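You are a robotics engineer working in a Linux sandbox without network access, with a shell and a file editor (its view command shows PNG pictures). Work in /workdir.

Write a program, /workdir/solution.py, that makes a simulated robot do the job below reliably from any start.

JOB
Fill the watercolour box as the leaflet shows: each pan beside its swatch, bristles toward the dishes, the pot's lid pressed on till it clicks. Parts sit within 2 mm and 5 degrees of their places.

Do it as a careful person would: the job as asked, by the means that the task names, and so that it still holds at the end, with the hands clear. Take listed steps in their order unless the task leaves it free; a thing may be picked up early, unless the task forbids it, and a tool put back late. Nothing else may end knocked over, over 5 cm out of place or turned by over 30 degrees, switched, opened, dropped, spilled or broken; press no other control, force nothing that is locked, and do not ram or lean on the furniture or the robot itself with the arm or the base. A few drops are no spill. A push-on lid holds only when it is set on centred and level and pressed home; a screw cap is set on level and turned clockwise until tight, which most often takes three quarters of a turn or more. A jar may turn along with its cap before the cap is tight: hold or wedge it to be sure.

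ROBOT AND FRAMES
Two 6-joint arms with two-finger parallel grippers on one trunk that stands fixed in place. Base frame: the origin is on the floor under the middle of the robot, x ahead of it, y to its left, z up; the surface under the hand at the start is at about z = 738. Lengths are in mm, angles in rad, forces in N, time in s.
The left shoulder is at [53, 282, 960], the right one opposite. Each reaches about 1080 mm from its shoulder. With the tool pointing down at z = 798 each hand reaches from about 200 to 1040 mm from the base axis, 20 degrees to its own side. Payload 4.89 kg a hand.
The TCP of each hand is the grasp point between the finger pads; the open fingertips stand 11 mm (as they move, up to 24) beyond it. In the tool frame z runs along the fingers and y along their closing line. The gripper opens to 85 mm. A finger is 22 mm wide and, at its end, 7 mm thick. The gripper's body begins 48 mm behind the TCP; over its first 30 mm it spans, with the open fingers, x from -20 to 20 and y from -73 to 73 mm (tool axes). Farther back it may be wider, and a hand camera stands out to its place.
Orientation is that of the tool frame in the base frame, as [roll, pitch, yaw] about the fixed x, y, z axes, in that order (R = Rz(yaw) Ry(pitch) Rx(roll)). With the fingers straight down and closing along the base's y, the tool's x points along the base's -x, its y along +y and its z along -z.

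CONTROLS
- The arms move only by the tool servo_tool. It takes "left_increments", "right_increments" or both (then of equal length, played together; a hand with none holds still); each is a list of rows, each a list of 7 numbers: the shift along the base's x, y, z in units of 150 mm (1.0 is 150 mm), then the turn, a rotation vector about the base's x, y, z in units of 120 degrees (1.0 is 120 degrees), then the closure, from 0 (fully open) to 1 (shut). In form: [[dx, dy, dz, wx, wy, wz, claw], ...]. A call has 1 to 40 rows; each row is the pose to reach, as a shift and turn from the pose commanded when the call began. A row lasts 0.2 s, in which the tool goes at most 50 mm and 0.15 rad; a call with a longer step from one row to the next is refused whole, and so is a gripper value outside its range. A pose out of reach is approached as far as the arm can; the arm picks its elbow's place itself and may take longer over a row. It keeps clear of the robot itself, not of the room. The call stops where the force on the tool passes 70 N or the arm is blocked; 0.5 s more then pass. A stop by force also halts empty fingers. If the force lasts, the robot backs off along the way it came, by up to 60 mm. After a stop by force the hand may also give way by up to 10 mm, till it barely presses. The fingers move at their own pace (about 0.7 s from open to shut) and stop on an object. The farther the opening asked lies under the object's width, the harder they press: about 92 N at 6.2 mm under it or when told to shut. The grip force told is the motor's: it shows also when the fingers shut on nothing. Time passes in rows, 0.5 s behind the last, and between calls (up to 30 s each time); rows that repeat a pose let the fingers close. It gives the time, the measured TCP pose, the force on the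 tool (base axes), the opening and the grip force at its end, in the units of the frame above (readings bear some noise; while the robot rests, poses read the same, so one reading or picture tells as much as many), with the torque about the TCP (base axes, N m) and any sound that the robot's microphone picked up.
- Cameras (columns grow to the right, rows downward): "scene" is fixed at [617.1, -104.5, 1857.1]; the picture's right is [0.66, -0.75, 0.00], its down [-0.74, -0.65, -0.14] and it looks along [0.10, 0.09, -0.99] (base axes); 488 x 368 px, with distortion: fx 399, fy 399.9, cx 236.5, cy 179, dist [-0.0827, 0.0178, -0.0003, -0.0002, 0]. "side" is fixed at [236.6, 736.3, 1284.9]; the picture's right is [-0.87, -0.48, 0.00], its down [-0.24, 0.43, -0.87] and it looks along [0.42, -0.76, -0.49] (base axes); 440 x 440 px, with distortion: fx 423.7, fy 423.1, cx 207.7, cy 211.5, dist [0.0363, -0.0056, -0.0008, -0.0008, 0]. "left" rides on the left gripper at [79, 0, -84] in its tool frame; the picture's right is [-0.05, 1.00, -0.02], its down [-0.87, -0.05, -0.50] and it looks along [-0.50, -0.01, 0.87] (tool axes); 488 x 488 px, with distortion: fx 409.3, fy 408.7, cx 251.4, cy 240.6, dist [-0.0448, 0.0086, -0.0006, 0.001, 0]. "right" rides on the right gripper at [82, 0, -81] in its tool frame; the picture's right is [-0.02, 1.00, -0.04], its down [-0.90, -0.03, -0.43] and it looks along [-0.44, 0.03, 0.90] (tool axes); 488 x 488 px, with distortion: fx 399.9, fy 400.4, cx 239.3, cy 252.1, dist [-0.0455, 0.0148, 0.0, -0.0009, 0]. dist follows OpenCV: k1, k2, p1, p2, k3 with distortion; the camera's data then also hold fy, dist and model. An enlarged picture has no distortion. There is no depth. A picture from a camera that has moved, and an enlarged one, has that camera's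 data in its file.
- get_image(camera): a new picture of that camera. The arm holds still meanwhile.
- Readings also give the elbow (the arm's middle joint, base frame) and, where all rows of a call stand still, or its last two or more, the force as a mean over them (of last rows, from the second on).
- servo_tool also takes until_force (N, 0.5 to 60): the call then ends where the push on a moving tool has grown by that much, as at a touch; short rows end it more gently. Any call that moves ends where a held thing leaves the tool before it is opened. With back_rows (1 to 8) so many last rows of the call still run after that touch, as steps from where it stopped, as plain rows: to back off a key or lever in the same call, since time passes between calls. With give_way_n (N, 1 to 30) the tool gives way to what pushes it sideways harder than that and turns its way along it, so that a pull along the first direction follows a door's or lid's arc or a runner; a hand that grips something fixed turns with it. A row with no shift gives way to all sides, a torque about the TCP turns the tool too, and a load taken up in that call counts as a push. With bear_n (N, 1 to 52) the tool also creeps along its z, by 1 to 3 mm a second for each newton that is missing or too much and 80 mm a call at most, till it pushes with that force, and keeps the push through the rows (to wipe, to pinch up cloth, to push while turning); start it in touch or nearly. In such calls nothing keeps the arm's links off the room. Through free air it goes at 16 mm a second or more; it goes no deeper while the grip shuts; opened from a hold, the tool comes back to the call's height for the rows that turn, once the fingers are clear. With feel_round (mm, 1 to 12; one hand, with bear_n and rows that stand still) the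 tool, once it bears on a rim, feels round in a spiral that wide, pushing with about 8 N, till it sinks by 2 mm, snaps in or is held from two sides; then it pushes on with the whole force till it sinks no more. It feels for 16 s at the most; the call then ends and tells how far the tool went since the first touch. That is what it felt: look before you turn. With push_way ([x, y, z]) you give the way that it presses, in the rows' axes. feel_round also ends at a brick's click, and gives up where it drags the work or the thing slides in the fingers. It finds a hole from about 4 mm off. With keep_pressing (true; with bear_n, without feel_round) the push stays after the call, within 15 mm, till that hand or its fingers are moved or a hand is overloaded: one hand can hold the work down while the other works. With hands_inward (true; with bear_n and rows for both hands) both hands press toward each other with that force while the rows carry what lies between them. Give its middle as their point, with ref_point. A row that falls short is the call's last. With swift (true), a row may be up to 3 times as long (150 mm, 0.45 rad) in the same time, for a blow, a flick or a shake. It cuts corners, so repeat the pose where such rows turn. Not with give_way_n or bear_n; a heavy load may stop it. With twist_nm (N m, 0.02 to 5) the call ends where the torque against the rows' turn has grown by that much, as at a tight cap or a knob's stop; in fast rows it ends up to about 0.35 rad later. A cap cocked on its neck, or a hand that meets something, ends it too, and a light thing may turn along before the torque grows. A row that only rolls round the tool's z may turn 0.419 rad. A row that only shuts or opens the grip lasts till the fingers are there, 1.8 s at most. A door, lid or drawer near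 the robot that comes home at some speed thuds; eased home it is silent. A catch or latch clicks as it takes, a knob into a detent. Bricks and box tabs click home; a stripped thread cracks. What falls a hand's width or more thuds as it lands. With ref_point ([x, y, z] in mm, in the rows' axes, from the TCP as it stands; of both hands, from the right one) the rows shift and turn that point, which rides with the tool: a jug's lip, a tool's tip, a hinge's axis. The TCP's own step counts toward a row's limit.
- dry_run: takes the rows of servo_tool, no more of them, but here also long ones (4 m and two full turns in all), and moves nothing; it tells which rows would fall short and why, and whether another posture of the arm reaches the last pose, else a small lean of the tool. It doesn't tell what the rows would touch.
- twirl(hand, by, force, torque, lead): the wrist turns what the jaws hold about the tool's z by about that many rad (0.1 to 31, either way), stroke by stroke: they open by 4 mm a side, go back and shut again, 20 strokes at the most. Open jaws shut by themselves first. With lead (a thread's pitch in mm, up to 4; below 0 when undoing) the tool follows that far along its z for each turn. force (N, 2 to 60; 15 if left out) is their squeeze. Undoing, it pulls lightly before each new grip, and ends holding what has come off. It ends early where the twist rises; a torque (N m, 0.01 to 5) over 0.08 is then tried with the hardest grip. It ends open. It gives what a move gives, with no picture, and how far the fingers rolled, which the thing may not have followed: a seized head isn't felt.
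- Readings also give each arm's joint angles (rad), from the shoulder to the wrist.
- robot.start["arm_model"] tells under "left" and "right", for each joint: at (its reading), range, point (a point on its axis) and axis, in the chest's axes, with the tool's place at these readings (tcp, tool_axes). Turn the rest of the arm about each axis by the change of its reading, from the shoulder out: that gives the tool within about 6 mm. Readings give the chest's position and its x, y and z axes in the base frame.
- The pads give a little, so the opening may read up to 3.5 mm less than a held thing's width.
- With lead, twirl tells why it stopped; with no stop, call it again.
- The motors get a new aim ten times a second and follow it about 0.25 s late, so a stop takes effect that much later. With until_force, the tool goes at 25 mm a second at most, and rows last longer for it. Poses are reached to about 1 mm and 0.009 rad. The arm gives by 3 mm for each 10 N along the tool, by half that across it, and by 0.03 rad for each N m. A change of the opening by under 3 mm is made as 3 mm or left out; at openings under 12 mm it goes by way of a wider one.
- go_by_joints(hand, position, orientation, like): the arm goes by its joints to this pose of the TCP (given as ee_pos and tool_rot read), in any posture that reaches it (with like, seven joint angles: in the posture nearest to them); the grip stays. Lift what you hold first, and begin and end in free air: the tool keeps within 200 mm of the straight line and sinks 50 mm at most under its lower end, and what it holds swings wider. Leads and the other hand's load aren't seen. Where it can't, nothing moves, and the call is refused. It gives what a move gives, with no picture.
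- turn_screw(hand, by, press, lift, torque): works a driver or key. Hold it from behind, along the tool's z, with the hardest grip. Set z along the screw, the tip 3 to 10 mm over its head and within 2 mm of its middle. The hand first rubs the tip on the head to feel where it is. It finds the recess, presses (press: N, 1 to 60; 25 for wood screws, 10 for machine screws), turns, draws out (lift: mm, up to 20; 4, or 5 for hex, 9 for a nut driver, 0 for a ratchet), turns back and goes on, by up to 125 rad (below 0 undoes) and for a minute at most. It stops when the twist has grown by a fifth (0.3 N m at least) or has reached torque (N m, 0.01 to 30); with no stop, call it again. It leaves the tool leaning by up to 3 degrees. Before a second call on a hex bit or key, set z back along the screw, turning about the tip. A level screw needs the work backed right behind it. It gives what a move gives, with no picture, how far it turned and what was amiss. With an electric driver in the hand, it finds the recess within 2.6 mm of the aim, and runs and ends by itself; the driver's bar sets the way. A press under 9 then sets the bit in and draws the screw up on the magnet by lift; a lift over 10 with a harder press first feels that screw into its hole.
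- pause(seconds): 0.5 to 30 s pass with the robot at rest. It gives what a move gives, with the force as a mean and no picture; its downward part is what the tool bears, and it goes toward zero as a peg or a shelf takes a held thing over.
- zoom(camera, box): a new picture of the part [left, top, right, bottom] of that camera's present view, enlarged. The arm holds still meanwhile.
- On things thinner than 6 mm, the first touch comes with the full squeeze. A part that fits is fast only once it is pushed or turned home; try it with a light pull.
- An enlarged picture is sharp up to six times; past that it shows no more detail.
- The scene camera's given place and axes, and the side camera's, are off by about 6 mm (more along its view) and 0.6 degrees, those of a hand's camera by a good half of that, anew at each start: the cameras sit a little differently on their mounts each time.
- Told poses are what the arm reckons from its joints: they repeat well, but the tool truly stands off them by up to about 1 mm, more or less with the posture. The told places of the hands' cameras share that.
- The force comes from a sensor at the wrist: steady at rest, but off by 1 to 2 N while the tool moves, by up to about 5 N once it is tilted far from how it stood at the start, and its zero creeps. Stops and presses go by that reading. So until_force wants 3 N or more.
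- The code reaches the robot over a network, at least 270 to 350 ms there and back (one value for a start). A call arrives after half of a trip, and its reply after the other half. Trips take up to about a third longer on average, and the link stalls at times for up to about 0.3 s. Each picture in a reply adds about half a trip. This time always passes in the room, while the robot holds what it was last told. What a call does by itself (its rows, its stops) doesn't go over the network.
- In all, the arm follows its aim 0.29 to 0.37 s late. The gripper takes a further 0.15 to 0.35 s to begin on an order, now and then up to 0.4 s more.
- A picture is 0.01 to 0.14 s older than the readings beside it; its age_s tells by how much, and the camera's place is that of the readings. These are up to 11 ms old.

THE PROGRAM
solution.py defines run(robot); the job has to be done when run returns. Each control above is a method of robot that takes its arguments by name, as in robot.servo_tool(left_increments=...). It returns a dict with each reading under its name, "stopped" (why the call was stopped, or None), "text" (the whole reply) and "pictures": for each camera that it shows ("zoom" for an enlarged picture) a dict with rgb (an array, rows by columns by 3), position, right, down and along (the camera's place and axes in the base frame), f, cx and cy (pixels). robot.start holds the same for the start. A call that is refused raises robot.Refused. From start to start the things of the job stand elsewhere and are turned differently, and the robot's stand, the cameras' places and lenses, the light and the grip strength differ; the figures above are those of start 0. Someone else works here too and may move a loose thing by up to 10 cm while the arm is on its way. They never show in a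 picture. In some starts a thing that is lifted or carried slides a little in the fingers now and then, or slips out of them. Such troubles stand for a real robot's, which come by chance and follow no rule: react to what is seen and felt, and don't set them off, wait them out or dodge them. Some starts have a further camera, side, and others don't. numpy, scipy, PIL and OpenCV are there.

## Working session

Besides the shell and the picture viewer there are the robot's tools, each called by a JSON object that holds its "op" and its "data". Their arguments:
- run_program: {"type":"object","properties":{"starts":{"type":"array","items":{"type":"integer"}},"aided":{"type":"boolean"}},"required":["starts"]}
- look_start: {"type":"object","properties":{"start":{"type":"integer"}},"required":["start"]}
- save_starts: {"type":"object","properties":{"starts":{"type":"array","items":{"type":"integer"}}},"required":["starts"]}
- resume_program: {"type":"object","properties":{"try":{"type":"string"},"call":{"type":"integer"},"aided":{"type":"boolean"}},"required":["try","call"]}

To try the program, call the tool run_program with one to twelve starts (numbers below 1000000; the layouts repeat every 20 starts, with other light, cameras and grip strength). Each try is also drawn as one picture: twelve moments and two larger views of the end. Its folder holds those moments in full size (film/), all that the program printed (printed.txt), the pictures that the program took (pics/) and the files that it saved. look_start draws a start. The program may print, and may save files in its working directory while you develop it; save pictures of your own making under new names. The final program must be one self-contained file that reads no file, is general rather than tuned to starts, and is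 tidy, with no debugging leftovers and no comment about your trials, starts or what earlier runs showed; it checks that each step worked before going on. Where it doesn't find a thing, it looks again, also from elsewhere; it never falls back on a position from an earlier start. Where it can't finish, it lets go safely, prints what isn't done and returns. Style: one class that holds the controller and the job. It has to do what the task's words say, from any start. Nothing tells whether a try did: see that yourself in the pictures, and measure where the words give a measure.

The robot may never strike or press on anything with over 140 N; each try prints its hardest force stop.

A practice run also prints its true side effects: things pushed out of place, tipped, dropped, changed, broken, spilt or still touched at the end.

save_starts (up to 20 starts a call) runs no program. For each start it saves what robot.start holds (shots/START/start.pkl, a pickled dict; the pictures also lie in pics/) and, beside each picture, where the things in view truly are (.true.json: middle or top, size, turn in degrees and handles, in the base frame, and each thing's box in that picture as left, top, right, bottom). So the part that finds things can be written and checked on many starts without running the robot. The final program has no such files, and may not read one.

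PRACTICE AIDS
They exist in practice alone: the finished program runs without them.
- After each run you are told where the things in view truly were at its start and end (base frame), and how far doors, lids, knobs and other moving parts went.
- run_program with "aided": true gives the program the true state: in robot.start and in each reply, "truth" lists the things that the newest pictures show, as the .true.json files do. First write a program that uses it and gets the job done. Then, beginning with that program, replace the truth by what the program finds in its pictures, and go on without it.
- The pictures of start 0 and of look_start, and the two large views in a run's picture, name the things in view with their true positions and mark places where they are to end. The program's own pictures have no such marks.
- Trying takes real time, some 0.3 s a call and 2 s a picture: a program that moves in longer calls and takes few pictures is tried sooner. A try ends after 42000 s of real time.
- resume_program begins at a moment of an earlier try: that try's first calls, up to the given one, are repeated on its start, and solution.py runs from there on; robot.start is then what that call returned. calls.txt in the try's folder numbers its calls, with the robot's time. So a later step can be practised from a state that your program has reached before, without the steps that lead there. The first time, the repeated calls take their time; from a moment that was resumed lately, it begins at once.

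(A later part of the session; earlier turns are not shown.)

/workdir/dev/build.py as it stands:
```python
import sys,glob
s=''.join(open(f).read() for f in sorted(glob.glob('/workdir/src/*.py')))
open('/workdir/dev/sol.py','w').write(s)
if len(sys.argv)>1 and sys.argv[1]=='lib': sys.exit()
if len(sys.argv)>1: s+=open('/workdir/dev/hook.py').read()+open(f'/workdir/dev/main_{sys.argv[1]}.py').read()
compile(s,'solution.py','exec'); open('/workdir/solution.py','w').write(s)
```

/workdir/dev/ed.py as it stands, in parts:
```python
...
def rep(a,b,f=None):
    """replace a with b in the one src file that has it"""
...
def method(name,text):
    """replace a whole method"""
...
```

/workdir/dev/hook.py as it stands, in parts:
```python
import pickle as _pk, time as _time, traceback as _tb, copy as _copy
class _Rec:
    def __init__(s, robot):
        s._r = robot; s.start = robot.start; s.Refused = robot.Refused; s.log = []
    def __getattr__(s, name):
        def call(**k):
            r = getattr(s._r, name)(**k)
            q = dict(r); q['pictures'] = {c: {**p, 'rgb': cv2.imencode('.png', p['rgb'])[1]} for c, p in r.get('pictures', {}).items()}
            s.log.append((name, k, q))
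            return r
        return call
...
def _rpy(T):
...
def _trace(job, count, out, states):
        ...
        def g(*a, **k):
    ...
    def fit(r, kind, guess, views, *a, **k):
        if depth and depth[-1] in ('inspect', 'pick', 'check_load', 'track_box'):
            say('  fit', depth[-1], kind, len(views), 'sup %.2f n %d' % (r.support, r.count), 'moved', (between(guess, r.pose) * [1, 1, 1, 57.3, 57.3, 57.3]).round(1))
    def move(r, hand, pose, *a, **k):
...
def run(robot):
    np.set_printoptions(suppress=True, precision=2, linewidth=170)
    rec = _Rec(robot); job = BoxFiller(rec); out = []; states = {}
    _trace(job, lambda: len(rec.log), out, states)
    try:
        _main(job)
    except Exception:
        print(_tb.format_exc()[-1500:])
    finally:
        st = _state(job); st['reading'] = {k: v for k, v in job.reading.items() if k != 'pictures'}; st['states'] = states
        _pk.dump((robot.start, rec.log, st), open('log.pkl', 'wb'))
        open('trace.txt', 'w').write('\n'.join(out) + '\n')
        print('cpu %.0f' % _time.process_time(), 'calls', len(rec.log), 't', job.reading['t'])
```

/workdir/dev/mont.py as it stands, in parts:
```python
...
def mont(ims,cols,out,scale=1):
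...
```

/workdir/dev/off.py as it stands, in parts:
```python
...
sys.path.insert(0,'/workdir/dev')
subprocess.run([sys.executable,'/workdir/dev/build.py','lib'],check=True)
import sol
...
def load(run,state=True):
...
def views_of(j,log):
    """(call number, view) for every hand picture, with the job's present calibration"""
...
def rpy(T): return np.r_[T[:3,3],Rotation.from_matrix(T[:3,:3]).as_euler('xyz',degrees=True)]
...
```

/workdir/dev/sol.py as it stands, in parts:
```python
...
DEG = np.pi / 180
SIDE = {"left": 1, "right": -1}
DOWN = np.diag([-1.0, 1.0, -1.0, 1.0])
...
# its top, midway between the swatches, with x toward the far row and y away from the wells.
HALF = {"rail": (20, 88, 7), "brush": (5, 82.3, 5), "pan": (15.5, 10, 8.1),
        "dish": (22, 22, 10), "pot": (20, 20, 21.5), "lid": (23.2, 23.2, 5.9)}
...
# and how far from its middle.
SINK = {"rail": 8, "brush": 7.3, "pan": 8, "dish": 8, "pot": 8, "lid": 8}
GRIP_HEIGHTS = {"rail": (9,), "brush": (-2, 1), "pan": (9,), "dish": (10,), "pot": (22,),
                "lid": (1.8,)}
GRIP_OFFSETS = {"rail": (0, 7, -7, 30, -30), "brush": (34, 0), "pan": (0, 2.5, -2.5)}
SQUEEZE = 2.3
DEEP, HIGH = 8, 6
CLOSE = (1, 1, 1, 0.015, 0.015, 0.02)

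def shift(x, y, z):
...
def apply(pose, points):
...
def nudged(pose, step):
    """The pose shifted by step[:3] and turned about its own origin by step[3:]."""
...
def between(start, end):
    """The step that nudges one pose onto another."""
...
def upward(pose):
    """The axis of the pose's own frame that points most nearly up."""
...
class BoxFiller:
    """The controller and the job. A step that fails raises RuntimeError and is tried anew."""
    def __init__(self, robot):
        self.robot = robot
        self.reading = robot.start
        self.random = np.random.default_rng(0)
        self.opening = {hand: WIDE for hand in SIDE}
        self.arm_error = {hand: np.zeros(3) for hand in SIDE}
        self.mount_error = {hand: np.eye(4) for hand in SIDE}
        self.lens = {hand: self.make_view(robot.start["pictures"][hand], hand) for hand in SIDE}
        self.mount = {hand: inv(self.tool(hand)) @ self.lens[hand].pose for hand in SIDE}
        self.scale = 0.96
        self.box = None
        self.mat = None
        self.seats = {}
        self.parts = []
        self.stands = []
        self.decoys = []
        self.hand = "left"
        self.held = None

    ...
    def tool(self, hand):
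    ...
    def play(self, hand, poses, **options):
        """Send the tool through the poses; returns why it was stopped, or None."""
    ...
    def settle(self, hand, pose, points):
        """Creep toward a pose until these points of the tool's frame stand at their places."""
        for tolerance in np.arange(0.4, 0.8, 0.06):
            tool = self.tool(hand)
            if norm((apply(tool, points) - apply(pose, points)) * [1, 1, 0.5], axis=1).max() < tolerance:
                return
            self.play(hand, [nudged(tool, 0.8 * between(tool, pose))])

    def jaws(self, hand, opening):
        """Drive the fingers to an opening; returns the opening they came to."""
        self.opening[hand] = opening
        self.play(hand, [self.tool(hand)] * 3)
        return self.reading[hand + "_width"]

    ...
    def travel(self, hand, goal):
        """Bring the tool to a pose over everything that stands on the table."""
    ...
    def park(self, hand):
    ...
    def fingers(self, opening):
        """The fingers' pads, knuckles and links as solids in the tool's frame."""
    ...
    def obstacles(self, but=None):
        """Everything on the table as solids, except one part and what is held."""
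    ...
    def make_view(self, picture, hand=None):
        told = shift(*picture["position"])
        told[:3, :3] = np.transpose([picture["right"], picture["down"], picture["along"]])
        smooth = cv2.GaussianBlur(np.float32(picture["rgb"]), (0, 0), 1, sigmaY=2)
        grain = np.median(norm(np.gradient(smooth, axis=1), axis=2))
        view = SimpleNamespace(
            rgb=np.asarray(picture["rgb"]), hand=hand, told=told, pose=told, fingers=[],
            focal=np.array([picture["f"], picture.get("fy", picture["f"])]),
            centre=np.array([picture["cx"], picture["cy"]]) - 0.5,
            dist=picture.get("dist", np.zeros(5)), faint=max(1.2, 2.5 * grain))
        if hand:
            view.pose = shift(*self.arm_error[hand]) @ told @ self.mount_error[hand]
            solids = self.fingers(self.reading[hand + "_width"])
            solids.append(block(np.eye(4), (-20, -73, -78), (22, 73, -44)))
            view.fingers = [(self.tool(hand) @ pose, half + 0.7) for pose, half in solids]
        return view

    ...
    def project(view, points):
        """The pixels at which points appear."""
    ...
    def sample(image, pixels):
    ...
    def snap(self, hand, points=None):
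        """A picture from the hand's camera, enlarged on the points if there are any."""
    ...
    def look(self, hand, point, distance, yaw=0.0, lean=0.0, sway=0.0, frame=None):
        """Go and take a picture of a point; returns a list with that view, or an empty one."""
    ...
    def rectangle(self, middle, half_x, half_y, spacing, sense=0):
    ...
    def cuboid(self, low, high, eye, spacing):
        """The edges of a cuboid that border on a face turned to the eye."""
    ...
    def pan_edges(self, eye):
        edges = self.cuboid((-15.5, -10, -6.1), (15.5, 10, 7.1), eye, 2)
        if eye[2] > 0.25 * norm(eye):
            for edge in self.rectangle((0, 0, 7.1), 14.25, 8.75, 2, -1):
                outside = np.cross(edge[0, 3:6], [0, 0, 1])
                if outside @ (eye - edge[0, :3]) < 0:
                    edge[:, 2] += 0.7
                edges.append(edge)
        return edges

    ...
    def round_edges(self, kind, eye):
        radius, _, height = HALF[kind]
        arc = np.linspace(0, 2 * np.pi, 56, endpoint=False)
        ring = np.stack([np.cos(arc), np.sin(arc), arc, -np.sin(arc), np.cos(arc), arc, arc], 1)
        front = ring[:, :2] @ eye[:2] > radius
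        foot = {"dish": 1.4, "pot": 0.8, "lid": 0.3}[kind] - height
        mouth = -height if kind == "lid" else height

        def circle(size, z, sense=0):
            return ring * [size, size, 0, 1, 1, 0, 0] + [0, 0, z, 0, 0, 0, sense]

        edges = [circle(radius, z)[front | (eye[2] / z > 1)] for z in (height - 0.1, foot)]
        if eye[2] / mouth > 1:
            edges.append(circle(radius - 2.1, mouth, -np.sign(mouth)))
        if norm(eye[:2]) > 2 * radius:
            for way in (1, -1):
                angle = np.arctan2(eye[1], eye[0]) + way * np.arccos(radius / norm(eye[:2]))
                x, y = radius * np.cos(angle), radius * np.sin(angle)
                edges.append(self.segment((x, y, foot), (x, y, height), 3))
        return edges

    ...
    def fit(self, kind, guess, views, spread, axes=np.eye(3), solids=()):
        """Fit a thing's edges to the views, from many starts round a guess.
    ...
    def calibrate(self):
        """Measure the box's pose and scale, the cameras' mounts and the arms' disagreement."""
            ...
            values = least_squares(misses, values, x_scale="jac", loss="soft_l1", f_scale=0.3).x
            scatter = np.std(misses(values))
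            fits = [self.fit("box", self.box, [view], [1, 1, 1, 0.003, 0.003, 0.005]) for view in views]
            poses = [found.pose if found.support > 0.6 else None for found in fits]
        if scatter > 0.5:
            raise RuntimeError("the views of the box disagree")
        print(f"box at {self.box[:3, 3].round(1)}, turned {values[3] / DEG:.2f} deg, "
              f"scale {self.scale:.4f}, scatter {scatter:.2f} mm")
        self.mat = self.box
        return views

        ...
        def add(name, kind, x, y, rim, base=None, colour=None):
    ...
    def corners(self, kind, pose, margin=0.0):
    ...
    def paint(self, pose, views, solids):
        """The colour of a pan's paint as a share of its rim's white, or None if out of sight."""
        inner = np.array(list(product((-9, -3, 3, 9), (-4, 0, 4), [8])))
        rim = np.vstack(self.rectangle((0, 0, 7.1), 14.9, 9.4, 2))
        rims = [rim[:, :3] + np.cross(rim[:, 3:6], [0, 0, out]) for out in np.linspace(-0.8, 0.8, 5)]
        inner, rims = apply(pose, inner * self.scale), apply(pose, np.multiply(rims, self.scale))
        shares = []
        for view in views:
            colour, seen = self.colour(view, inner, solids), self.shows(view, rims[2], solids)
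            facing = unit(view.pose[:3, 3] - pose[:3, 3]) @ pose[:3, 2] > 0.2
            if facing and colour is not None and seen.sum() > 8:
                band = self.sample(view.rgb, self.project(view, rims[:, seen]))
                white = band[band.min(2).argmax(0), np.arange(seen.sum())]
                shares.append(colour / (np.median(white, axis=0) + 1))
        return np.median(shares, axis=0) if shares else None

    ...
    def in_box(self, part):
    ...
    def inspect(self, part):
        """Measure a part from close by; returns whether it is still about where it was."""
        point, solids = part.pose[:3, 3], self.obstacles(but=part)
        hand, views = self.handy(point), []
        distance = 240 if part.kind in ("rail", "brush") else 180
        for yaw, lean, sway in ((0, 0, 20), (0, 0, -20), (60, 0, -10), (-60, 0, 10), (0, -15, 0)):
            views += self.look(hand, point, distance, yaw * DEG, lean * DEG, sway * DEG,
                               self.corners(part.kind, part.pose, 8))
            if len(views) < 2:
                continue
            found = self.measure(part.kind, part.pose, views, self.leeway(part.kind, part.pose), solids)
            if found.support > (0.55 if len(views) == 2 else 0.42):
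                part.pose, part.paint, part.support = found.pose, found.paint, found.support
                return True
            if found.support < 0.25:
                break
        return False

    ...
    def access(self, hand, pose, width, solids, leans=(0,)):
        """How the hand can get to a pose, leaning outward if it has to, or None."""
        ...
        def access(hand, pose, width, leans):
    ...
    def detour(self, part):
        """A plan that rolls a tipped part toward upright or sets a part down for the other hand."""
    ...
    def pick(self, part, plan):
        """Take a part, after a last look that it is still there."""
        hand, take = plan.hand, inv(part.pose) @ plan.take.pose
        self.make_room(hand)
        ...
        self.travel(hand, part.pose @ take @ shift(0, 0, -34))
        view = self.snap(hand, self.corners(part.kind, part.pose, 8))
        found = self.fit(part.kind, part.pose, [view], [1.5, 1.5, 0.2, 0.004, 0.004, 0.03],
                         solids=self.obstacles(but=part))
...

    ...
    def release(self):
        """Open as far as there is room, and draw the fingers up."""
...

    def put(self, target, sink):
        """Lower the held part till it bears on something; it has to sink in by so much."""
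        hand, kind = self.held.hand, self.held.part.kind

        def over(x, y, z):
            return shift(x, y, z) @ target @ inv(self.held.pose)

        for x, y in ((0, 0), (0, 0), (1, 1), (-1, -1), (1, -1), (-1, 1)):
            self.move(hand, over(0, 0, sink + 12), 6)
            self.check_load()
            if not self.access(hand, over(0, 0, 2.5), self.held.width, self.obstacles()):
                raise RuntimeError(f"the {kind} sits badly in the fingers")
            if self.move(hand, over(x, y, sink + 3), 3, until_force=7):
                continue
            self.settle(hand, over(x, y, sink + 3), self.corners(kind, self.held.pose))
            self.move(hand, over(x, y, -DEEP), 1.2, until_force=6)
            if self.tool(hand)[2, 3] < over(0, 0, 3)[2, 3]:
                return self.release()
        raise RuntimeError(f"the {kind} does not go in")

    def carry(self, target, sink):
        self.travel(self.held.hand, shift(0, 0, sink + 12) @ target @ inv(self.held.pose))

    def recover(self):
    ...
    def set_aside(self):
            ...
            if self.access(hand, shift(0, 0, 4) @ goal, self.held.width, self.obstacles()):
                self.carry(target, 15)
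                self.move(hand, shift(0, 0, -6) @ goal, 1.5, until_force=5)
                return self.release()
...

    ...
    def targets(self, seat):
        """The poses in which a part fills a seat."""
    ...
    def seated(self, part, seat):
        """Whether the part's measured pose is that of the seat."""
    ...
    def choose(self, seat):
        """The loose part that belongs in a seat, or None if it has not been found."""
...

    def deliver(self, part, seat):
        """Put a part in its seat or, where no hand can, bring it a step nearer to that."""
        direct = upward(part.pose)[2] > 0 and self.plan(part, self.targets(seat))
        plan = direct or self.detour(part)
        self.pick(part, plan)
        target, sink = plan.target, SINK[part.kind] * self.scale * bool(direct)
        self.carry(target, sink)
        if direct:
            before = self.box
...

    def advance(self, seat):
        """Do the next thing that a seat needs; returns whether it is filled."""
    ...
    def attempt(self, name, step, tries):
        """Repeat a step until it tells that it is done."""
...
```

```bash
cd /workdir && cat > /tmp/t9.py <<'EOF'
import sys; sys.path.insert(0,'/workdir/dev')
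from off import *
j,log=load('009'); j.box=j.states[119]['box']; parts=j.parts
vs={v.call:v for v in views_of(j,log)}
d={c:between(v.tool@j.mount[v.hand],v.told)*[1,1,1,1000,1000,1000] for c,v in vs.items()}
D=np.array(list(d.values())); print('pic vs reading: rms',np.sqrt((D**2).mean(0)),'max',np.abs(D).max(0))
for c in (125,132,134,373,375,428,430): print(c,d[c],log[c-1][2]['pictures'][list(log[c-1][2]['pictures'])[0]].get('age_s'))
j.parts=[p for p in parts if p.kind in('rail','brush')]
for c in (373,428):
    v=vs[c]; sol_=j.obstacles()[4:]
    b=j.fit('box',j.box,[v],[1,1,.1,.0003,.0003,.004],solids=sol_); print(c,rpy(v.tool),rpy(b.pose)-rpy(j.box),b.support)
    r=[p for p in j.parts if p.kind=='rail' and p.pose[0,3]>800][0]
    f=j.fit('rail',r.pose,[v],[1,1,.1,.0003,.0003,.004]); print('   rail',rpy(f.pose),f.support)
# dish rim width
dish=[p for p in parts if p.kind=='dish' and j.in_box(p)][0]; j.parts=[]
for c in (488,490):
    v=vs[c]; a=np.linspace(0,6.28,200)[:,None]; r=np.arange(17,24,.1)[None]
    P=apply(dish.pose,np.stack([r*np.cos(a),r*np.sin(a),9.9+0*r*a],-1)*j.scale); g=norm(np.gradient(j.sample(v.rgb,j.project(v,P)),axis=1),axis=2).mean(0)
    print([(round(float(r[0,i]),1),round(float(g[i]),1)) for i in range(1,len(g)-1) if g[i]>g[i-1] and g[i]>g[i+1] and g[i]>3])
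EOF
python /tmp/t9.py
```

```text
pic vs reading: rms [0.2  0.26 0.22 1.29 1.11 0.97] max [0.56 0.79 0.7  3.26 2.78 2.94]
125 [ 0.36  0.15 -0.12  2.14 -0.92 -0.47] 0.041
132 [-0.34  0.19  0.01  0.25  1.04 -0.62] 0.042
134 [-0.34  0.29  0.11  0.44  1.15 -0.34] 0.046
373 [-0.01 -0.33  0.25  1.52 -0.12 -1.93] 0.035
375 [-0.18  0.17 -0.25  1.55  1.08 -0.36] 0.029
428 [-0.15 -0.07 -0.47  2.83  0.16  0.27] 0.045
430 [-0.06  0.   -0.44  2.46  0.37 -1.84] 0.039
373 [836.66   7.95 813.45 179.97   0.   -91.39] [ 0.81 -0.47 -0.01 -0.    0.    0.04] 0.8302353620529175
   rail [835.99 -62.74 765.31   0.02   0.46  -1.15] 0.6517989039421082
428 [837.46   6.95 813.75 179.79  -0.23 -91.62] [ 0.02 -0.6  -0.01 -0.    0.    0.15] 0.7982850670814514
   rail [835.45 -61.71 765.31   0.02   0.46  -0.98] 0.662493109703064
[(17.6, 12.8), (19.0, 7.1), (19.7, 5.2), (20.2, 8.6), (20.8, 12.4), (22.1, 9.7), (22.9, 10.4), (23.2, 11.8)]
[(17.4, 10.9), (18.6, 7.6), (19.3, 4.2), (19.7, 4.3), (19.9, 4.3), (20.4, 12.9), (21.4, 6.3), (21.6, 6.2), (21.8, 6.2), (22.4, 7.5), (23.4, 12.0)]
```

```bash
cd /workdir && cat > /tmp/t9.py <<'EOF'
import sys; sys.path.insert(0,'/workdir/dev')
from off import *
j,log=load('009'); j.box=j.states[119]['box']; parts=j.parts
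vs={v.call:v for v in views_of(j,log)}
for h in SIDE:
    D=np.array([between(np.eye(4),inv(v.tool)@v.told@inv(j.mount[h]))*[1,1,1,1000,1000,1000] for c,v in vs.items() if v.hand==h]); print(h,'tool frame mean',D.mean(0),'std',D.std(0))
    D=np.array([between(v.tool,v.told@inv(j.mount[h]))*[1,1,1,1000,1000,1000] for c,v in vs.items() if v.hand==h]); print(h,'world mean',D.mean(0),'std',D.std(0))
# parked arm readings
print([ (log[i][2]['right_ee_pos'],log[i][2]['right_tool_rot']) for i in (119,125,126,127,140,200)])
for i in range(283,296):
    if 'left_ee_pos' in log[i][2]: print(i+1,log[i][2]['left_ee_pos'],log[i][2]['left_tool_rot'],log[i][2]['left_joint angles'],log[i][2]['chest position'])
dish=[p for p in parts if p.kind=='dish' and j.in_box(p)][0]; j.parts=[]
dish.pose=shift(787.8,-198.8,766.6)
for c in (488,490):
    v=vs[c]; a=np.linspace(0,6.28,200)[:,None]; r=np.arange(17,24,.1)[None]
    P=apply(dish.pose,np.stack([r*np.cos(a),r*np.sin(a),9.9+0*r*a],-1)*j.scale); g=norm(np.gradient(j.sample(v.rgb,j.project(v,P)),axis=1),axis=2).mean(0)
    print([(round(float(r[0,i]),1),round(float(g[i]),1)) for i in range(1,len(g)-1) if g[i]>g[i-1] and g[i]>g[i+1] and g[i]>3])
EOF
python /tmp/t9.py
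```

```text
left tool frame mean [ 0.04 -0.21 -0.03  0.82 -0.63  0.85] std [0.22 0.23 0.18 0.97 1.01 0.77]
left world mean [-0.05  0.04  0.04  0.06  0.   -0.78] std [0.27 0.26 0.18 0.97 1.47 0.79]
right tool frame mean [-0.16 -0.14  0.13 -0.87 -0.57  0.62] std [0.17 0.17 0.19 0.83 0.96 0.65]
right world mean [ 0.1  -0.1  -0.13  1.2   0.05 -0.55] std [0.18 0.23 0.19 0.88 0.76 0.65]Traceback (most recent call last):
  File "/tmp/t9.py", line 9, in <module>
    print([ (log[i][2]['right_ee_pos'],log[i][2]['right_tool_rot']) for i in (119,125,126,127,140,200)])
             ~~~~~~~~~^^^^^^^^^^^^^^^^
KeyError: 'right_ee_pos'
```

```bash
cd /workdir && sed -i 's/(119,125,126,127,140,200)/(125,126,127,128,140)/' /tmp/t9.py && python /tmp/t9.py | tail -n +5; python - <<'EOF'
import sys; sys.path.insert(0,'/workdir/dev')
from off import *
j,log=load('009')
q=log[131][2]; print({k:v for k,v in q.items() if k!='pictures'}); print({k:v for k,v in q['pictures']['left'].items() if k!='rgb'})
EOF
```

```text
[([400.0, -500.1, 988.1], [3.14, 0.005, 3.137]), ([400.0, -500.1, 988.1], [3.14, 0.005, 3.137]), ([400.0, -500.1, 988.1], [3.14, 0.005, 3.137]), ([400.0, -500.1, 988.1], [3.14, 0.005, 3.137]), ([400.0, -500.1, 988.1], [3.14, 0.005, 3.137])]
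285 [400.0, 499.8, 987.5] [3.141, -0.005, 3.138] [-0.621, -0.351, 0.0, 2.258, 1.902, 1.574, -0.625] [-0.2, -0.1, 959.9]
286 [400.1, 500.0, 987.6] [3.141, -0.005, 3.138] [-0.621, -0.351, 0.0, 2.257, 1.902, 1.574, -0.625] [-0.2, -0.1, 959.9]
288 [399.9, 500.1, 987.6] [3.141, -0.005, 3.138] [-0.623, -0.351, 0.0, 2.258, 1.902, 1.574, -0.625] [-0.2, -0.1, 959.9]
290 [400.1, 500.0, 987.6] [3.141, -0.005, 3.138] [-0.621, -0.351, 0.0, 2.257, 1.902, 1.574, -0.625] [-0.2, -0.1, 959.9]
292 [400.1, 500.0, 987.6] [3.141, -0.005, 3.138] [-0.621, -0.351, 0.0, 2.257, 1.902, 1.574, -0.625] [-0.2, -0.1, 959.9]
293 [400.1, 500.0, 987.6] [3.141, -0.005, 3.138] [-0.621, -0.351, 0.0, 2.257, 1.902, 1.574, -0.625] [-0.2, -0.1, 959.9]
294 [400.1, 500.0, 987.6] [3.141, -0.005, 3.138] [-0.621, -0.351, 0.0, 2.257, 1.902, 1.574, -0.625] [-0.2, -0.1, 959.9]
295 [400.1, 500.0, 987.6] [3.141, -0.005, 3.138] [-0.621, -0.351, 0.0, 2.257, 1.902, 1.574, -0.625] [-0.2, -0.1, 959.9]
296 [400.0, 500.0, 987.6] [3.141, -0.005, 3.138] [-0.621, -0.351, 0.0, 2.257, 1.902, 1.574, -0.625] [-0.2, -0.1, 959.9]
[(18.9, 29.7), (20.5, 11.5), (22.0, 34.8), (22.9, 4.7), (23.2, 4.8), (23.5, 4.6)]
[(18.8, 25.7), (19.9, 6.0), (21.3, 7.2), (22.0, 28.3), (22.9, 4.3), (23.3, 3.8), (23.6, 3.9)]
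{'stopped': None, 'text': 'taken', 'taken': ''}
{'position': array([840.8,  21.1, 885.8]), 'right': array([ 1.  , -0.06, -0.06]), 'down': array([-0.03, -0.89,  0.45]), 'along': array([-0.08, -0.45, -0.89]), 'f': 394.0, 'cx': 247.5, 'cy': 235.6, 'fy': 393.0, 'dist': array([-0.12,  0.02, -0.  ,  0.  ,  0.  ]), 'model': 'radial', 'age_s': 0.042}
```

```bash
cd /workdir && cat > /tmp/t9.py <<'EOF'
import sys; sys.path.insert(0,'/workdir/dev')
from off import *
for run in ('008','009'):
  for w in (0,.5,1):
    j,log=load(run,False)
    mv=j.make_view
    def make_view(p,hand=None):
        v=mv(p,hand)
        if hand:
            U,_,Vt=np.linalg.svd(v.told[:3,:3]); v.told[:3,:3]=U@Vt
            v.told=nudged(v.told,w*between(v.told,shift(*-j.arm_error[hand])@j.tool(hand)@j.mount[hand])); v.pose=v.told
        return v
    j.make_view=make_view
    for h in SIDE: j.park(h)
    views=j.calibrate()
    E=np.array([rpy(j.fit('box',j.box,[v],[1,1,.1,.0003,.0003,.01]).pose)-rpy(j.box) for v in views])
    print(w,E.std(0)[[0,1,5]].round(3),j.arm_error['left'], [between(np.eye(4), j.mount_error[h])*[1,1,1,57,57,57] for h in SIDE])
print(log[131][2]['pictures']['left']['right'].tolist())
EOF
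python /tmp/t9.py
```

```text
box at [790.3 -60.8 763.7], turned -1.39 deg, scale 0.9646, scatter 0.24 mm
0 [0.09 0.15 0.02] [-0.1  -0.16  0.15] [array([ 3.73,  4.42,  6.55, -0.16, -0.03, -0.36]), array([ 3.96, -1.42,  2.81, -0.05, -0.27, -0.12])]
box at [790.3 -61.  763.7], turned -1.43 deg, scale 0.9658, scatter 0.23 mm
0.5 [0.07 0.13 0.03] [-0.02 -0.19  0.03] [array([ 3.47,  4.79,  6.15, -0.14, -0.05, -0.3 ]), array([ 4.  , -1.45,  2.71, -0.09, -0.31, -0.04])]
box at [790.4 -61.2 763.8], turned -1.48 deg, scale 0.9673, scatter 0.25 mm
1 [0.09 0.19 0.05] [ 0.05 -0.22 -0.09] [array([ 3.22,  5.16,  5.7 , -0.12, -0.07, -0.24]), array([ 4.04, -1.46,  2.55, -0.13, -0.35,  0.03])]
box at [790.3 -60.8 763.5], turned -1.32 deg, scale 0.9652, scatter 0.24 mm
0 [0.11 0.11 0.02] [-0.06 -0.15 -0.04] [array([ 3.87,  4.34,  6.42, -0.18, -0.04, -0.43]), array([ 3.84, -1.81,  3.02, -0.1 , -0.24, -0.18])]
box at [790.4 -61.  763.6], turned -1.39 deg, scale 0.9663, scatter 0.23 mm
0.5 [0.09 0.11 0.03] [-0.02 -0.2  -0.1 ] [array([ 3.64,  4.58,  6.05, -0.18, -0.07, -0.34]), array([ 4.08, -1.71,  2.88, -0.12, -0.32, -0.11])]
box at [790.4 -61.1 763.8], turned -1.46 deg, scale 0.9675, scatter 0.24 mm
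1 [0.09 0.14 0.04] [ 0.03 -0.25 -0.14] [array([ 3.4 ,  4.81,  5.67, -0.19, -0.09, -0.25]), array([ 4.37, -1.62,  2.73, -0.15, -0.41, -0.04])]
[0.9965, -0.0624, -0.0555]
```

```bash
cd /workdir && python - <<'EOF'
import sys; sys.path.insert(0,'dev')
from ed import *
rep('"pan": (15.5, 10, 8.1)','"pan": (15.5, 10, 8.5)')
rep('''SINK = {"rail": 8, "brush": 7.3, "pan": 8, "dish": 8, "pot": 8, "lid": 8}
GRIP_HEIGHTS = {"rail": (9,), "brush": (-2, 1), "pan": (9,), "dish": (10,), "pot": (22,),''',
'''SINK = {"rail": 5, "brush": 7.3, "pan": 7.5, "dish": 7, "pot": 7, "lid": 6.8}
GRIP_HEIGHTS = {"rail": (6.4,), "brush": (-2, 1), "pan": (8.8,), "dish": (9,), "pot": (20,),''')
rep("SQUEEZE = 2.3\nDEEP, HIGH = 8, 6\n","SQUEEZE = 5\nDEEP, HIGH = 2.5, 1.5\n")
rep("self.cuboid((-15.5, -10, -6.1), (15.5, 10, 7.1), eye, 2)","self.cuboid((-15.5, -10, -5.7), (15.5, 10, 7.5), eye, 2)")
rep("self.rectangle((0, 0, 7.1), 14.25","self.rectangle((0, 0, 7.5), 14.25")
rep("self.rectangle((0, 0, 7.1), 14.9","self.rectangle((0, 0, 7.5), 14.9")
rep("circle(radius - 2.1, mouth,",'circle(radius - (3.15 if kind == "dish" else 2.1), mouth,')
rep("np.arange(0.4, 0.8, 0.06)","(0.65, 0.7, 0.8, 0.9, 1)")
# mean mount
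rep('''            solids = self.fingers(self.reading[hand + "_width"])''','''            view.mount = inv(self.tool(hand)) @ shift(*self.arm_error[hand]) @ told
            solids = self.fingers(self.reading[hand + "_width"])''')
rep("{hand: inv(self.tool(hand)) @ self.lens[hand].pose for hand in SIDE}","{hand: self.lens[hand].mount for hand in SIDE}")
rep('''        self.mat = self.box
        return views''','''        for hand, mount in self.mount.items():
            steps = [between(mount, view.mount) for view in views if view.hand == hand]
            self.mount[hand] = nudged(mount, np.mean(steps, axis=0))
        self.mat = self.box
        return views''')
method('track_box','''
    def box_drift(self, view, point):
        """How far the box appears shifted at a point, as this posture of the arm sees it."""
        tool = self.tool(view.hand)
        solids = self.obstacles()[4:] + [(tool @ pose, half) for pose, half in self.load(view.hand)]
        found = self.fit("box", self.box, [view], [1, 1, 0.1, 0.0003, 0.0003, 0.002], solids=solids)
        if found.count < 50:
            return np.zeros(2)
        if found.support < 0.4:
            raise RuntimeError("the box is not where it was")
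        return 0.6 * (apply(found.pose @ inv(self.box), point) - point)[:2]
''')
method('check_load','''
    def check_load(self, view):
        """Measure how the part sits between the fingers."""
        hand, kind = self.held.hand, self.held.part.kind
        tool = view.pose @ inv(self.mount[hand] @ self.mount_error[hand])
        fits = [self.fit(kind, tool @ self.held.pose, [view], spread, tool[:3, :3], self.obstacles())
                for spread in ([0.6, 0.3, 0.25, 0.005, 0.02, 0.005], [4, 0.3, 3, 0.005, 0.2, 0.005])]
        found = fits[fits[1].support > fits[0].support + 0.15]
        if found.support < 0.4:
            raise RuntimeError(f"the {kind} cannot be made out in the fingers")
        self.held.pose = inv(tool) @ found.pose
''')
method('put','''
    def put(self, target, sink):
        """Carry the held part over a target and lower it till it bears, sunk in by so much."""
        hand, kind = self.held.hand, self.held.part.kind

        def over(height, offset=(0, 0)):
            return shift(*offset, height) @ target @ inv(self.held.pose)

        self.travel(hand, over(sink + 10))
        for trial in ((0, 0), (0, 0), (0.8, 0), (-0.8, 0), (0, 0.8), (0, -0.8)):
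            view = self.snap(hand)
            self.check_load(view)
            offset = np.add(trial, self.box_drift(view, target[:3, 3]) if sink else 0)
            if not self.access(hand, over(2.5), self.held.width, self.obstacles()):
                raise RuntimeError(f"the {kind} sits badly in the fingers")
            if not self.move(hand, over(sink + 2.5, offset), 3, until_force=7):
                self.settle(hand, over(sink + 2.5, offset), self.corners(kind, self.held.pose))
                self.move(hand, over(-DEEP, offset), 1.2, until_force=8)
            if self.tool(hand)[2, 3] < over(2.2)[2, 3]:
                return self.release()
            self.move(hand, over(sink + 8), 6)
        raise RuntimeError(f"the {kind} does not go in")
''')
method('carry','')
rep("                self.carry(target, 15)\n","                self.travel(hand, shift(0, 0, 25) @ goal)\n")
method('deliver','''
    def deliver(self, part, seat):
        """Put a part in its seat or, where no hand can, bring it a step nearer to that."""
        direct = upward(part.pose)[2] > 0 and self.plan(part, self.targets(seat))
        plan = direct or self.detour(part)
        self.pick(part, plan)
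        self.put(plan.target, SINK[part.kind] * self.scale if direct else 0)
''')
rep("self.play(hand, [self.tool(hand)] * 3)","self.play(hand, [self.tool(hand)] * 2)")
rep('''        distance = 240 if part.kind in ("rail", "brush") else 180
''','''        long = part.kind in ("rail", "brush")
''')
rep('''            views += self.look(hand, point, distance, yaw * DEG, lean * DEG, sway * DEG,
                               self.corners(part.kind, part.pose, 8))''','''            views += self.look(hand, point, 240 if long else 175, yaw * DEG, lean * DEG, sway * DEG,
                               self.corners(part.kind, part.pose, 8) if long else None)''')
rep('''        view = self.snap(hand, self.corners(part.kind, part.pose, 8))
        found = self.fit(part.kind, part.pose, [view], [1.5''','''        view = self.snap(hand, self.corners("rail", part.pose) if part.kind == "rail" else None)
        found = self.fit(part.kind, part.pose, [view], [1.5''')
EOF
sed -i "s/'track_box'/'box_drift'/g" dev/hook.py
cat >> dev/hook.py <<'EOF'
def _resume(robot):
    import base64, zlib
    start, st = _pk.loads(zlib.decompress(base64.b85decode(_BLOB)))
    rec = _Rec(robot); rec.start = start; job = BoxFiller(rec); job.__dict__.update(st); job.reading = rec.pause(seconds=0.5)
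    return rec, job
EOF
python - <<'EOF'
s=open('/workdir/dev/hook.py').read()
s=s.replace("    rec = _Rec(robot); job = BoxFiller(rec); out = []; states = {}","    if '_BLOB' in globals(): rec, job = _resume(robot)\n    else: rec = _Rec(robot); job = BoxFiller(rec)\n    out = []; states = {}; job_out[:] = [out]").replace("_pk.dump((robot.start,","_pk.dump((rec.start,").replace("class _Rec:","job_out = []\nclass _Rec:")
open('/workdir/dev/hook.py','w').write(s)
s=open('/workdir/dev/build.py').read()
s=s.replace("compile(s,","""if len(sys.argv)>3:
    import pickle,base64,zlib,numpy as np
    start,log,st=pickle.load(open(glob.glob(f'/workdir/runs/{sys.argv[2]}*/log.pkl')[0],'rb'))
    start=dict(start); start['pictures']={k:{**p,'rgb':np.zeros_like(p['rgb'])} for k,p in start['pictures'].items()}
    s+='\\n_BLOB = %r\\n'%base64.b85encode(zlib.compress(pickle.dumps((start,st['states'][int(sys.argv[3])])))).decode()
compile(s,""")
open('/workdir/dev/build.py','w').write(s)
EOF
cat > dev/main_e1.py <<'EOF'
def _main(j):
    say=lambda *a: job_out[0].append('@@ '+' '.join(str(x) for x in a))
    for p in j.parts:
        if p.kind=='pan': p.pose=p.pose@shift(0,0,-.4)
    for s in j.seats.values():
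        rim={'rail':0,'brush':16.3,'pan':9,'dish':0,'pot':0,'lid':36}[s.kind]; s.place[2]=(rim-SINK[s.kind]+HALF[s.kind][2])*j.scale
    def probe(name,offs,feel):
        s=j.seats[name]; p=j.choose(s); j.inspect(p); pl=j.plan(p,j.targets(s)); j.pick(p,pl); h=pl.hand; sink=SINK[s.kind]*j.scale
        over=lambda z,o=(0,0): shift(*o,z)@pl.target@inv(j.held.pose)
        j.travel(h,over(sink+10)); v=j.snap(h); j.check_load(v); d=j.box_drift(v,pl.target[:3,3])
        for o in offs:
            j.move(h,over(sink+2.5,d+o),6); j.settle(h,over(sink+2.5,d+o),j.corners(s.kind,j.held.pose)); j.move(h,over(-2.5,d+o),1.2,until_force=8)
            say(name,o,between(over(0,d),j.tool(h))[:3].round(1),j.reading[h+'_wrist_force'],j.reading[h+'_moment'])
            j.move(h,shift(0,0,5)@j.tool(h),6)
        j.move(h,over(sink+8),6); j.check_load(j.snap(h))
        for o in feel:
            j.move(h,over(sink+1.5,d+o),6); t=j.reading['t']; j.play(h,[j.tool(h)]*10,bear_n=8,feel_round=3)
            say(name,'feel',o,between(over(0,d),j.tool(h))[:3].round(1),j.reading[h+'_wrist_force'],j.reading['t']-t,j.reading['text'].split('chest axes')[1][60:])
            j.move(h,shift(0,0,sink+5)@j.tool(h),6); j.check_load(j.snap(h))
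        j.put(pl.target,sink); j.attempt(name,lambda:j.advance(s),2)
    probe('near rail',[(0,0),(0,.8),(0,-.8),(.8,0),(-.8,0),(0,-1.5)],[(1.5,-1.5)])
    probe('near pan 4',[(0,0),(0,1.2),(0,-1.2),(1.2,0),(-1.2,0),(0,2)],[(2,-2)])
    for n in ('pot','lid'):
        s=j.seats[n]; j.attempt(n,lambda:j.advance(s),3)
    lid=[p for p in j.parts if p.kind=='lid'][0]; h=j.hand
    P=shift(*apply(lid.pose,[0,0,5.9*j.scale]))@DOWN@shift(0,0,-24.3); j.opening[h]=0; j.travel(h,shift(0,0,12)@P)
    for f in (4,12,22,32,44,56):
        j.move(h,shift(0,0,-30)@P,1.0,until_force=f); say('press',f,between(P,j.tool(h))[:3].round(1),j.reading[h+'_wrist_force'],j.reading['text'].split('chest axes')[1][60:],[k for k in j.reading if 'left' not in k and 'right' not in k])
        if 'click' in j.reading['text']: break
    j.move(h,shift(0,0,20)@P); j.inspect(lid); j.seated(lid,j.seats['lid'])
    P=j.box@shift(-85*j.scale-11-4,-120,-9)@DOWN@shift(0,0,-24.3); j.opening[h]=0; j.travel(h,shift(0,0,20)@P); j.move(h,P,3,until_force=6)
    j.move(h,shift(10,0,0)@P,1.0,until_force=12); say('push',between(P,j.tool(h))[:3].round(1),j.reading[h+'_wrist_force'],j.reading['stopped'])
    j.move(h,P); v=j.look(h,j.box[:3,3],280); say('box',_rpy(j.box),_rpy(j.fit('box',j.box,v,[5,5,1,.003,.003,.05]).pose))
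EOF
python dev/build.py e1 009 119; sed -n 117,121p runs/009_start1/calls.txt
```

```text
117 199.3 s get_image
118 201.9 s servo_tool
119 202.2 s get_image
120 235.0 s servo_tool
121 235.4 s zoom
```

{"op": "resume_program", "data": {"try": "009_start1", "call": 119}}

```text
start 1: the program ran to its end; ended at 484 s after 147 calls; force stops 0; side effects: paintbox pink is still touched; picture: runs/010_start1/film.png
truly, at the start (base frame, mm): pan rail middle [952.0, 240.0, 753.0], turned -110.0 degrees; pan rail middle [838.0, 187.0, 753.0], turned 77.0 degrees; blue paint pan middle [801.0, -310.0, 754.0], turned 134.0 degrees; red paint pan middle [656.0, -227.0, 754.0], turned -39.0 degrees; black paint pan middle [718.0, -423.0, 754.0], turned -48.0 degrees; beige paint pan middle [709.0, -522.0, 744.0], turned 105.0 degrees; yellow paint pan middle [680.0, -317.0, 754.0], turned 118.0 degrees; teal paint pan middle [654.0, -385.0, 754.0], turned -16.0 degrees; pink paint pan middle [852.0, -418.0, 754.0], turned -83.0 degrees; brown paint pan middle [740.0, -455.0, 754.0], turned 42.0 degrees; green paint pan middle [754.0, -270.0, 754.0], turned 149.0 degrees; grey paint pan middle [741.0, -336.0, 754.0], turned 89.0 degrees; orange paint pan middle [819.0, -471.0, 754.0], turned -16.0 degrees; purple paint pan middle [801.0, -364.0, 754.0], turned 19.0 degrees; paint dish middle [881.0, -318.0, 756.0], turned -8.0 degrees; paint dish middle [916.0, -418.0, 756.0], turned -175.0 degrees
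truly, at the end (base frame, mm): pan rail middle [952.0, 240.0, 753.0], turned -110.0 degrees; pan rail middle [664.0, -49.0, 753.0], turned -92.0 degrees; blue paint pan middle [801.0, -310.0, 754.0], turned 134.0 degrees; red paint pan middle [656.0, -227.0, 754.0], turned -39.0 degrees; black paint pan middle [718.0, -423.0, 754.0], turned -48.0 degrees; beige paint pan middle [709.0, -522.0, 744.0], turned 105.0 degrees; yellow paint pan middle [680.0, -317.0, 754.0], turned 118.0 degrees; teal paint pan middle [654.0, -385.0, 754.0], turned -16.0 degrees; pink paint pan middle [748.0, -74.0, 790.0], turned -91.0 degrees; brown paint pan middle [740.0, -455.0, 754.0], turned 42.0 degrees; green paint pan middle [755.0, -270.0, 754.0], turned 149.0 degrees; grey paint pan middle [741.0, -336.0, 754.0], turned 89.0 degrees; orange paint pan middle [819.0, -471.0, 754.0], turned -16.0 degrees; purple paint pan middle [801.0, -364.0, 754.0], turned 19.0 degrees; paint dish middle [881.0, -318.0, 756.0], turned -8.0 degrees; paint dish middle [916.0, -418.0, 756.0], turned -175.0 degrees
near rail: the box is not where it was
Traceback (most recent call last):
  File "solution.py", line 1360, in run
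    _main(job)
    ~~~~~^^^^^
  File "solution.py", line 1394, in _main
    probe('near pan 4',[(0,0),(0,1.2),(0,-1.2),(1.2,0),(-1.2,0),(0,2)],[(2,-2)])
    ~~~~~^^^^^^^^^^^^^^^^^^^^^^^^^^^^^^^^^^^^^^^^^^^^^^^^^^^^^^^^^^^^^^^^^^^^^^^
  File "solution.py", line 1392, in probe
    j.put(pl.target,sink); j.attempt(name,lambda:j.advance(s),2)
    ~~~~~^^^^^^^^^^^^^^^^
  File "solution.py", line 1179, in put
    offset = np.add(trial, self.box_drift(view, target[:3, 3]) if sink else 0)
                           ~~~~~~~~~~~~~~^^^^^^^^^^^^^^^^^^^^^
  File "solution.py", line 1327, in g
    try: r = f(*a, **k)
             ~^^^^^^^^^
  File "solution.py", line 805, in box_drift
    raise RuntimeError("the box is not where it was")
RuntimeError: the box is not where it was

cpu 3 calls 147 t 483.6
```

```bash
cd /workdir; d=$(ls -d runs/* | tail -1); echo $d; grep -E "@@|seated|jaws|FAIL|inspect T|inspect F" $d/trace.txt | cut -c1-330
```

```text
runs/010_start1
#5 t=210  inspect True rail [838.2 186.9 752.3   0.1  -0.5 166.9] None
#10 t=221   jaws left 33.6 -> 38.9 36.9 F [0.1, -0.3, -0.3]
@@ near rail (0, 0) [-0.2 -0.4  1.9] [-0.4, 0.0, 2.3] [0.16, 0.0, 0.04]
@@ near rail (0, 0.8) [ 0.3  0.8 -0.6] [-0.2, -1.5, 2.3] [0.33, -0.06, -0.02]
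@@ near rail (0, -0.8) [ 1.2 -0.5  2.1] [-0.7, 0.0, 1.6] [-0.1, -0.01, -0.07]
@@ near rail (0.8, 0) [1.  0.3 1.8] [-2.5, 1.2, 5.9] [-0.06, -0.02, -0.26]
@@ near rail (-0.8, 0) [-1.1 -0.6  4.1] [0.7, -0.8, 1.2] [0.23, 0.07, -0.03]
@@ near rail (0, -1.5) [ 0.2 -1.9  1.7] [0.2, -0.3, 1.2] [-0.09, 0.01, 0.0]
@@ near rail feel (1.5, -1.5) [ 2.1 -0.  -1.5] [0.1, 0.0, 1.3] 12.800000000000011 d in row 10 (left hand): it sank and bears again, or is held from two sides; the commanded pose is now the measured one
#71 t=327   jaws left 47.6 -> 48.5 0.1 F [0.4, -0.6, 0.1]
#76 t=337  inspect True rail [747.  -60.2 767.5  -1.7   0.2  -1.2] None
#76 t=337  seated False near rail [ 2.  -0.4  2.1 -1.7  0.2  0.1]
#80 t=347   jaws left 33.6 -> 38.9 36.3 F [-0.7, -0.7, 1.6]
#96 t=369 FAIL advance the box is not where it was
#100 t=382   jaws left 47.6 -> 48.1 0.0 F [0.8, -0.1, 0.2]
#106 t=396  inspect True pan [ 851.6 -418.4  754.4    0.7   -0.1    7.5] [0.98 0.49 0.73]
#110 t=406   jaws right 14.3 -> 19.6 28.3 F [-0.4, 0.0, -0.3]
@@ near pan 4 (0, 0) [ 0.1  0.3 -3.1] [-0.5, 0.4, -0.2] [-0.03, -0.05, -0.01]
@@ near pan 4 (0, 1.2) [ 0.2  1.3 -1.8] [-0.3, 0.2, -0.5] [0.0, -0.03, 0.0]
@@ near pan 4 (0, -1.2) [ 0.4 -0.5 -2.3] [-0.3, 0.1, -0.1] [0.01, -0.05, -0.01]
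@@ near pan 4 (1.2, 0) [ 0.6  0.4 -3.2] [-0.3, -0.2, 0.0] [0.06, -0.03, -0.01]
@@ near pan 4 (-1.2, 0) [-1.4 -0.3 -2.4] [-0.3, -0.3, 0.1] [0.07, -0.04, 0.0]
@@ near pan 4 (0, 2) [-0.1  2.1 -2.2] [-0.6, -0.6, -0.1] [0.1, -0.08, 0.0]
@@ near pan 4 feel (2, -2) [ 3.5 -5.2 -6.1] [1.8, -0.6, 7.1] 18.599999999999966 
```

```bash
cd /workdir; sed -n 8,75p runs/010_start1/trace.txt | grep -v "@@" | awk '!(/check_load/ && prev ~ /check_load/){print} {prev=$0}' | cut -c1-120; cat > /tmp/t9.py <<'EOF'
import sys; sys.path.insert(0,'/workdir/dev')
from off import *
j,log=load('010'); j.parts=[]
vs=views_of(j,log)
for v in vs:
    b=j.fit('box',j.box,[v],[3,3,.1,.0003,.0003,.02])
    if b.support>.3: print(v.call,v.zoom,(rpy(b.pose)-rpy(j.box))[[0,1,5]],round(b.support,2),b.count)
mont([v.rgb[...,::-1] for v in vs[3:15]],4,'v/a.png',.8)
EOF
python /tmp/t9.py
```

```text
#10 t=221   jaws left 33.6 -> 38.9 36.9 F [0.1, -0.3, -0.3]
#13 t=230   fit check_load rail 1 sup 0.88 n 122 moved [ 0.5  0.6 -0.1  0.1  0.   0. ]
#13 t=230   fit box_drift box 1 sup 0.71 n 63 moved [ 0.3  0.4 -0.   0.  -0.  -0. ]
#15 t=233   settle [ 0.5 -0.2  0.2  0.2  0.1 -0.1]
#16 t=236   move left {'until_force': 8} stopped left [ 0.2  0.4 -4.4] F [-0.4, 0.0, 2.3] []
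#20 t=240   settle [ 0.2 -0.5 -0.5 -0.2 -0.2  0. ]
#21 t=243   move left {'until_force': 8} free left [-0.3  0.  -1.9] F [-0.2, -1.5, 2.3] []
#24 t=247   settle [-0.5 -0.2  0.2 -0.  -0.3 -0.1]
#25 t=250   move left {'until_force': 8} stopped left [-1.2 -0.3 -4.6] F [-0.7, 0.0, 1.6] []
#29 t=255   settle [-0.5 -0.2 -0.4  0.1 -0.4 -0.2]
#30 t=258   move left {'until_force': 8} free left [-0.2 -0.3 -4.3] F [-2.5, 1.2, 5.9] []
#34 t=262   settle [ 0.1  0.5 -0.1 -0.2  0.4  0.2]
#35 t=265   move left {'until_force': 8} stopped left [ 0.3  0.6 -6.6] F [0.7, -0.8, 1.2] []
#39 t=270   settle [ 0.3 -0.3 -0.4 -0.3  0.1  0. ]
#40 t=273   move left {'until_force': 8} stopped left [-0.2  0.4 -4.2] F [0.2, -0.3, 1.2] []
#43 t=276   fit check_load rail 1 sup 0.90 n 121 moved [ 0.  -0.   0.1 -0.9  0.   0.2]
#49 t=294   fit box_drift box 1 sup 0.71 n 52 moved [ 2.1  0.1 -0.   0.  -0.   0. ]
#50 t=296   move left {'until_force': 7} free left [-0.2  0.6 -0.6] F [0.2, -0.4, -0.7] []
#54 t=301   settle [ 0.2 -0.6  0.5  0.  -0.2 -0.2]
#55 t=304   move left {'until_force': 8} stopped left [-0.7  0.6 -6.6] F [0.6, -0.6, 0.5] []
#57 t=305   fit check_load rail 1 sup 0.89 n 122 moved [0.  0.1 0.1 0.  0.  0. ]
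#57 t=305   fit box_drift box 1 sup 0.70 n 52 moved [ 2.2  0.2 -0.   0.  -0.   0. ]
#58 t=307   move left {'until_force': 7} free left [ 0.2 -0.6  0.2] F [0.1, -0.8, -0.5] []
#63 t=314   settle [-0.4  0.4  0.1 -0.2  0.1 -0.2]
#64 t=316   move left {'until_force': 8} stopped left [-0.7  1.1 -6.4] F [0.3, 0.5, 2.4] []
#66 t=318   fit check_load rail 1 sup 0.89 n 122 moved [ 0.   0.   0.1  0.1 -0.  -0. ]
#66 t=318   fit box_drift box 1 sup 0.70 n 58 moved [ 2.3  0.2 -0.   0.  -0.   0.1]
#67 t=320   move left {'until_force': 7} free left [-0.1  0.1  0.2] F [0.4, 0.0, -1.1] []
#69 t=322   settle [ 0.2  0.1 -0.6  0.2  0.2 -0.2]
#70 t=325   move left {'until_force': 8} free left [-0.5  0.5 -3.9] F [-0.7, 0.3, 5.5] []
#71 t=327   jaws left 47.6 -> 48.5 0.1 F [0.4, -0.6, 0.1]
#72 t=329 == advance near rail cpu 2
#76 t=337   fit inspect rail 2 sup 0.85 n 395 moved [-0.6  0.1  0.6 -1.3  0.1  0. ]
#76 t=337   fit inspect rail 2 sup 0.84 n 153 moved [ 0.1 -0.   0.8 -0.   0.  -0. ]
#76 t=337  inspect True rail [747.  -60.2 767.5  -1.7   0.2  -1.2] None
#76 t=337  seated False near rail [ 2.  -0.4  2.1 -1.7  0.2  0.1]
#76 t=337  pick left cost 1.5 w 38.6 open 47.6 [ 747.2  -52.8  789.6 -179.8    1.7   88.8] -> [745.1 -53.  787.7 180.   
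#78 t=342   fit pick rail 1 sup 0.89 n 184 moved [ 0.4  0.2 -0.1  0.1 -0.  -0. ]
#79 t=345   move left {'until_force': 7} free left [-0.3 -0.4  0.1] F [0.2, -0.6, 0.5] []
#79 t=345   settle [ 0.3  0.4 -0.1  0.3  0.1 -0.2]
#80 t=347   jaws left 33.6 -> 38.9 36.3 F [-0.7, -0.7, 1.6]
#83 t=351   fit check_load rail 1 sup 0.87 n 123 moved [ 0.5  0.  -0.2  0.3  0.   0.3]
#83 t=351   fit box_drift box 1 sup 0.80 n 50 moved [ 2.2  0.1 -0.   0.  -0.   0. ]
#84 t=353   move left {'until_force': 7} free left [ 0.2 -0.6  0.6] F [0.1, -0.6, -0.7] []
#88 t=358   settle [-0.3  0.4 -0.1 -0.2 -0.3 -0.2]
#89 t=361   move left {'until_force': 8} stopped left [-0.   0.7 -6.9] F [0.7, -0.7, 0.8] []
#91 t=362   fit check_load rail 1 sup 0.90 n 123 moved [ 0.1 -0.  -0.1  0.2 -0.   0.1]
#91 t=362   fit box_drift box 1 sup 0.71 n 52 moved [ 2.1  0.2 -0.   0.  -0.   0. ]
#92 t=364   move left {'until_force': 7} free left [-0.3 -0.4 -0.3] F [0.4, -0.7, -0.6] []
#93 t=365   settle [ 0.2  0.4  0.2 -0.2  0.1  0.2]
#94 t=368   move left {'until_force': 8} stopped left [-0.3  0.9 -6.9] F [0.4, -0.7, 0.4] []
13 False [ 0.27  0.41 -0.07] 0.4 112
43 False [-0.16  0.55  0.18] 0.46 102
47 False [2.37 0.51 0.25] 0.46 101
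49 False [2.57 0.62 0.46] 0.41 130
57 False [2.59 0.65 0.41] 0.42 131
66 False [2.59 0.68 0.37] 0.45 135
74 True [1.78 0.25 0.32] 0.74 364
76 True [1.97 0.63 0.41] 0.84 266
78 True [2.36 0.81 0.33] 0.82 172
83 False [2.27 0.15 0.07] 0.38 122
91 False [2.51 0.75 0.42] 0.37 128
96 False [2.59 0.51 0.3 ] 0.44 143
113 False [1.67 0.35 0.36] 0.83 152
141 False [1.74 0.56 0.35] 0.83 148
145 False [ 3.93 -0.66  0.16] 0.84 138
147 False [ 4.06 -0.53  0.18] 0.83 152
```

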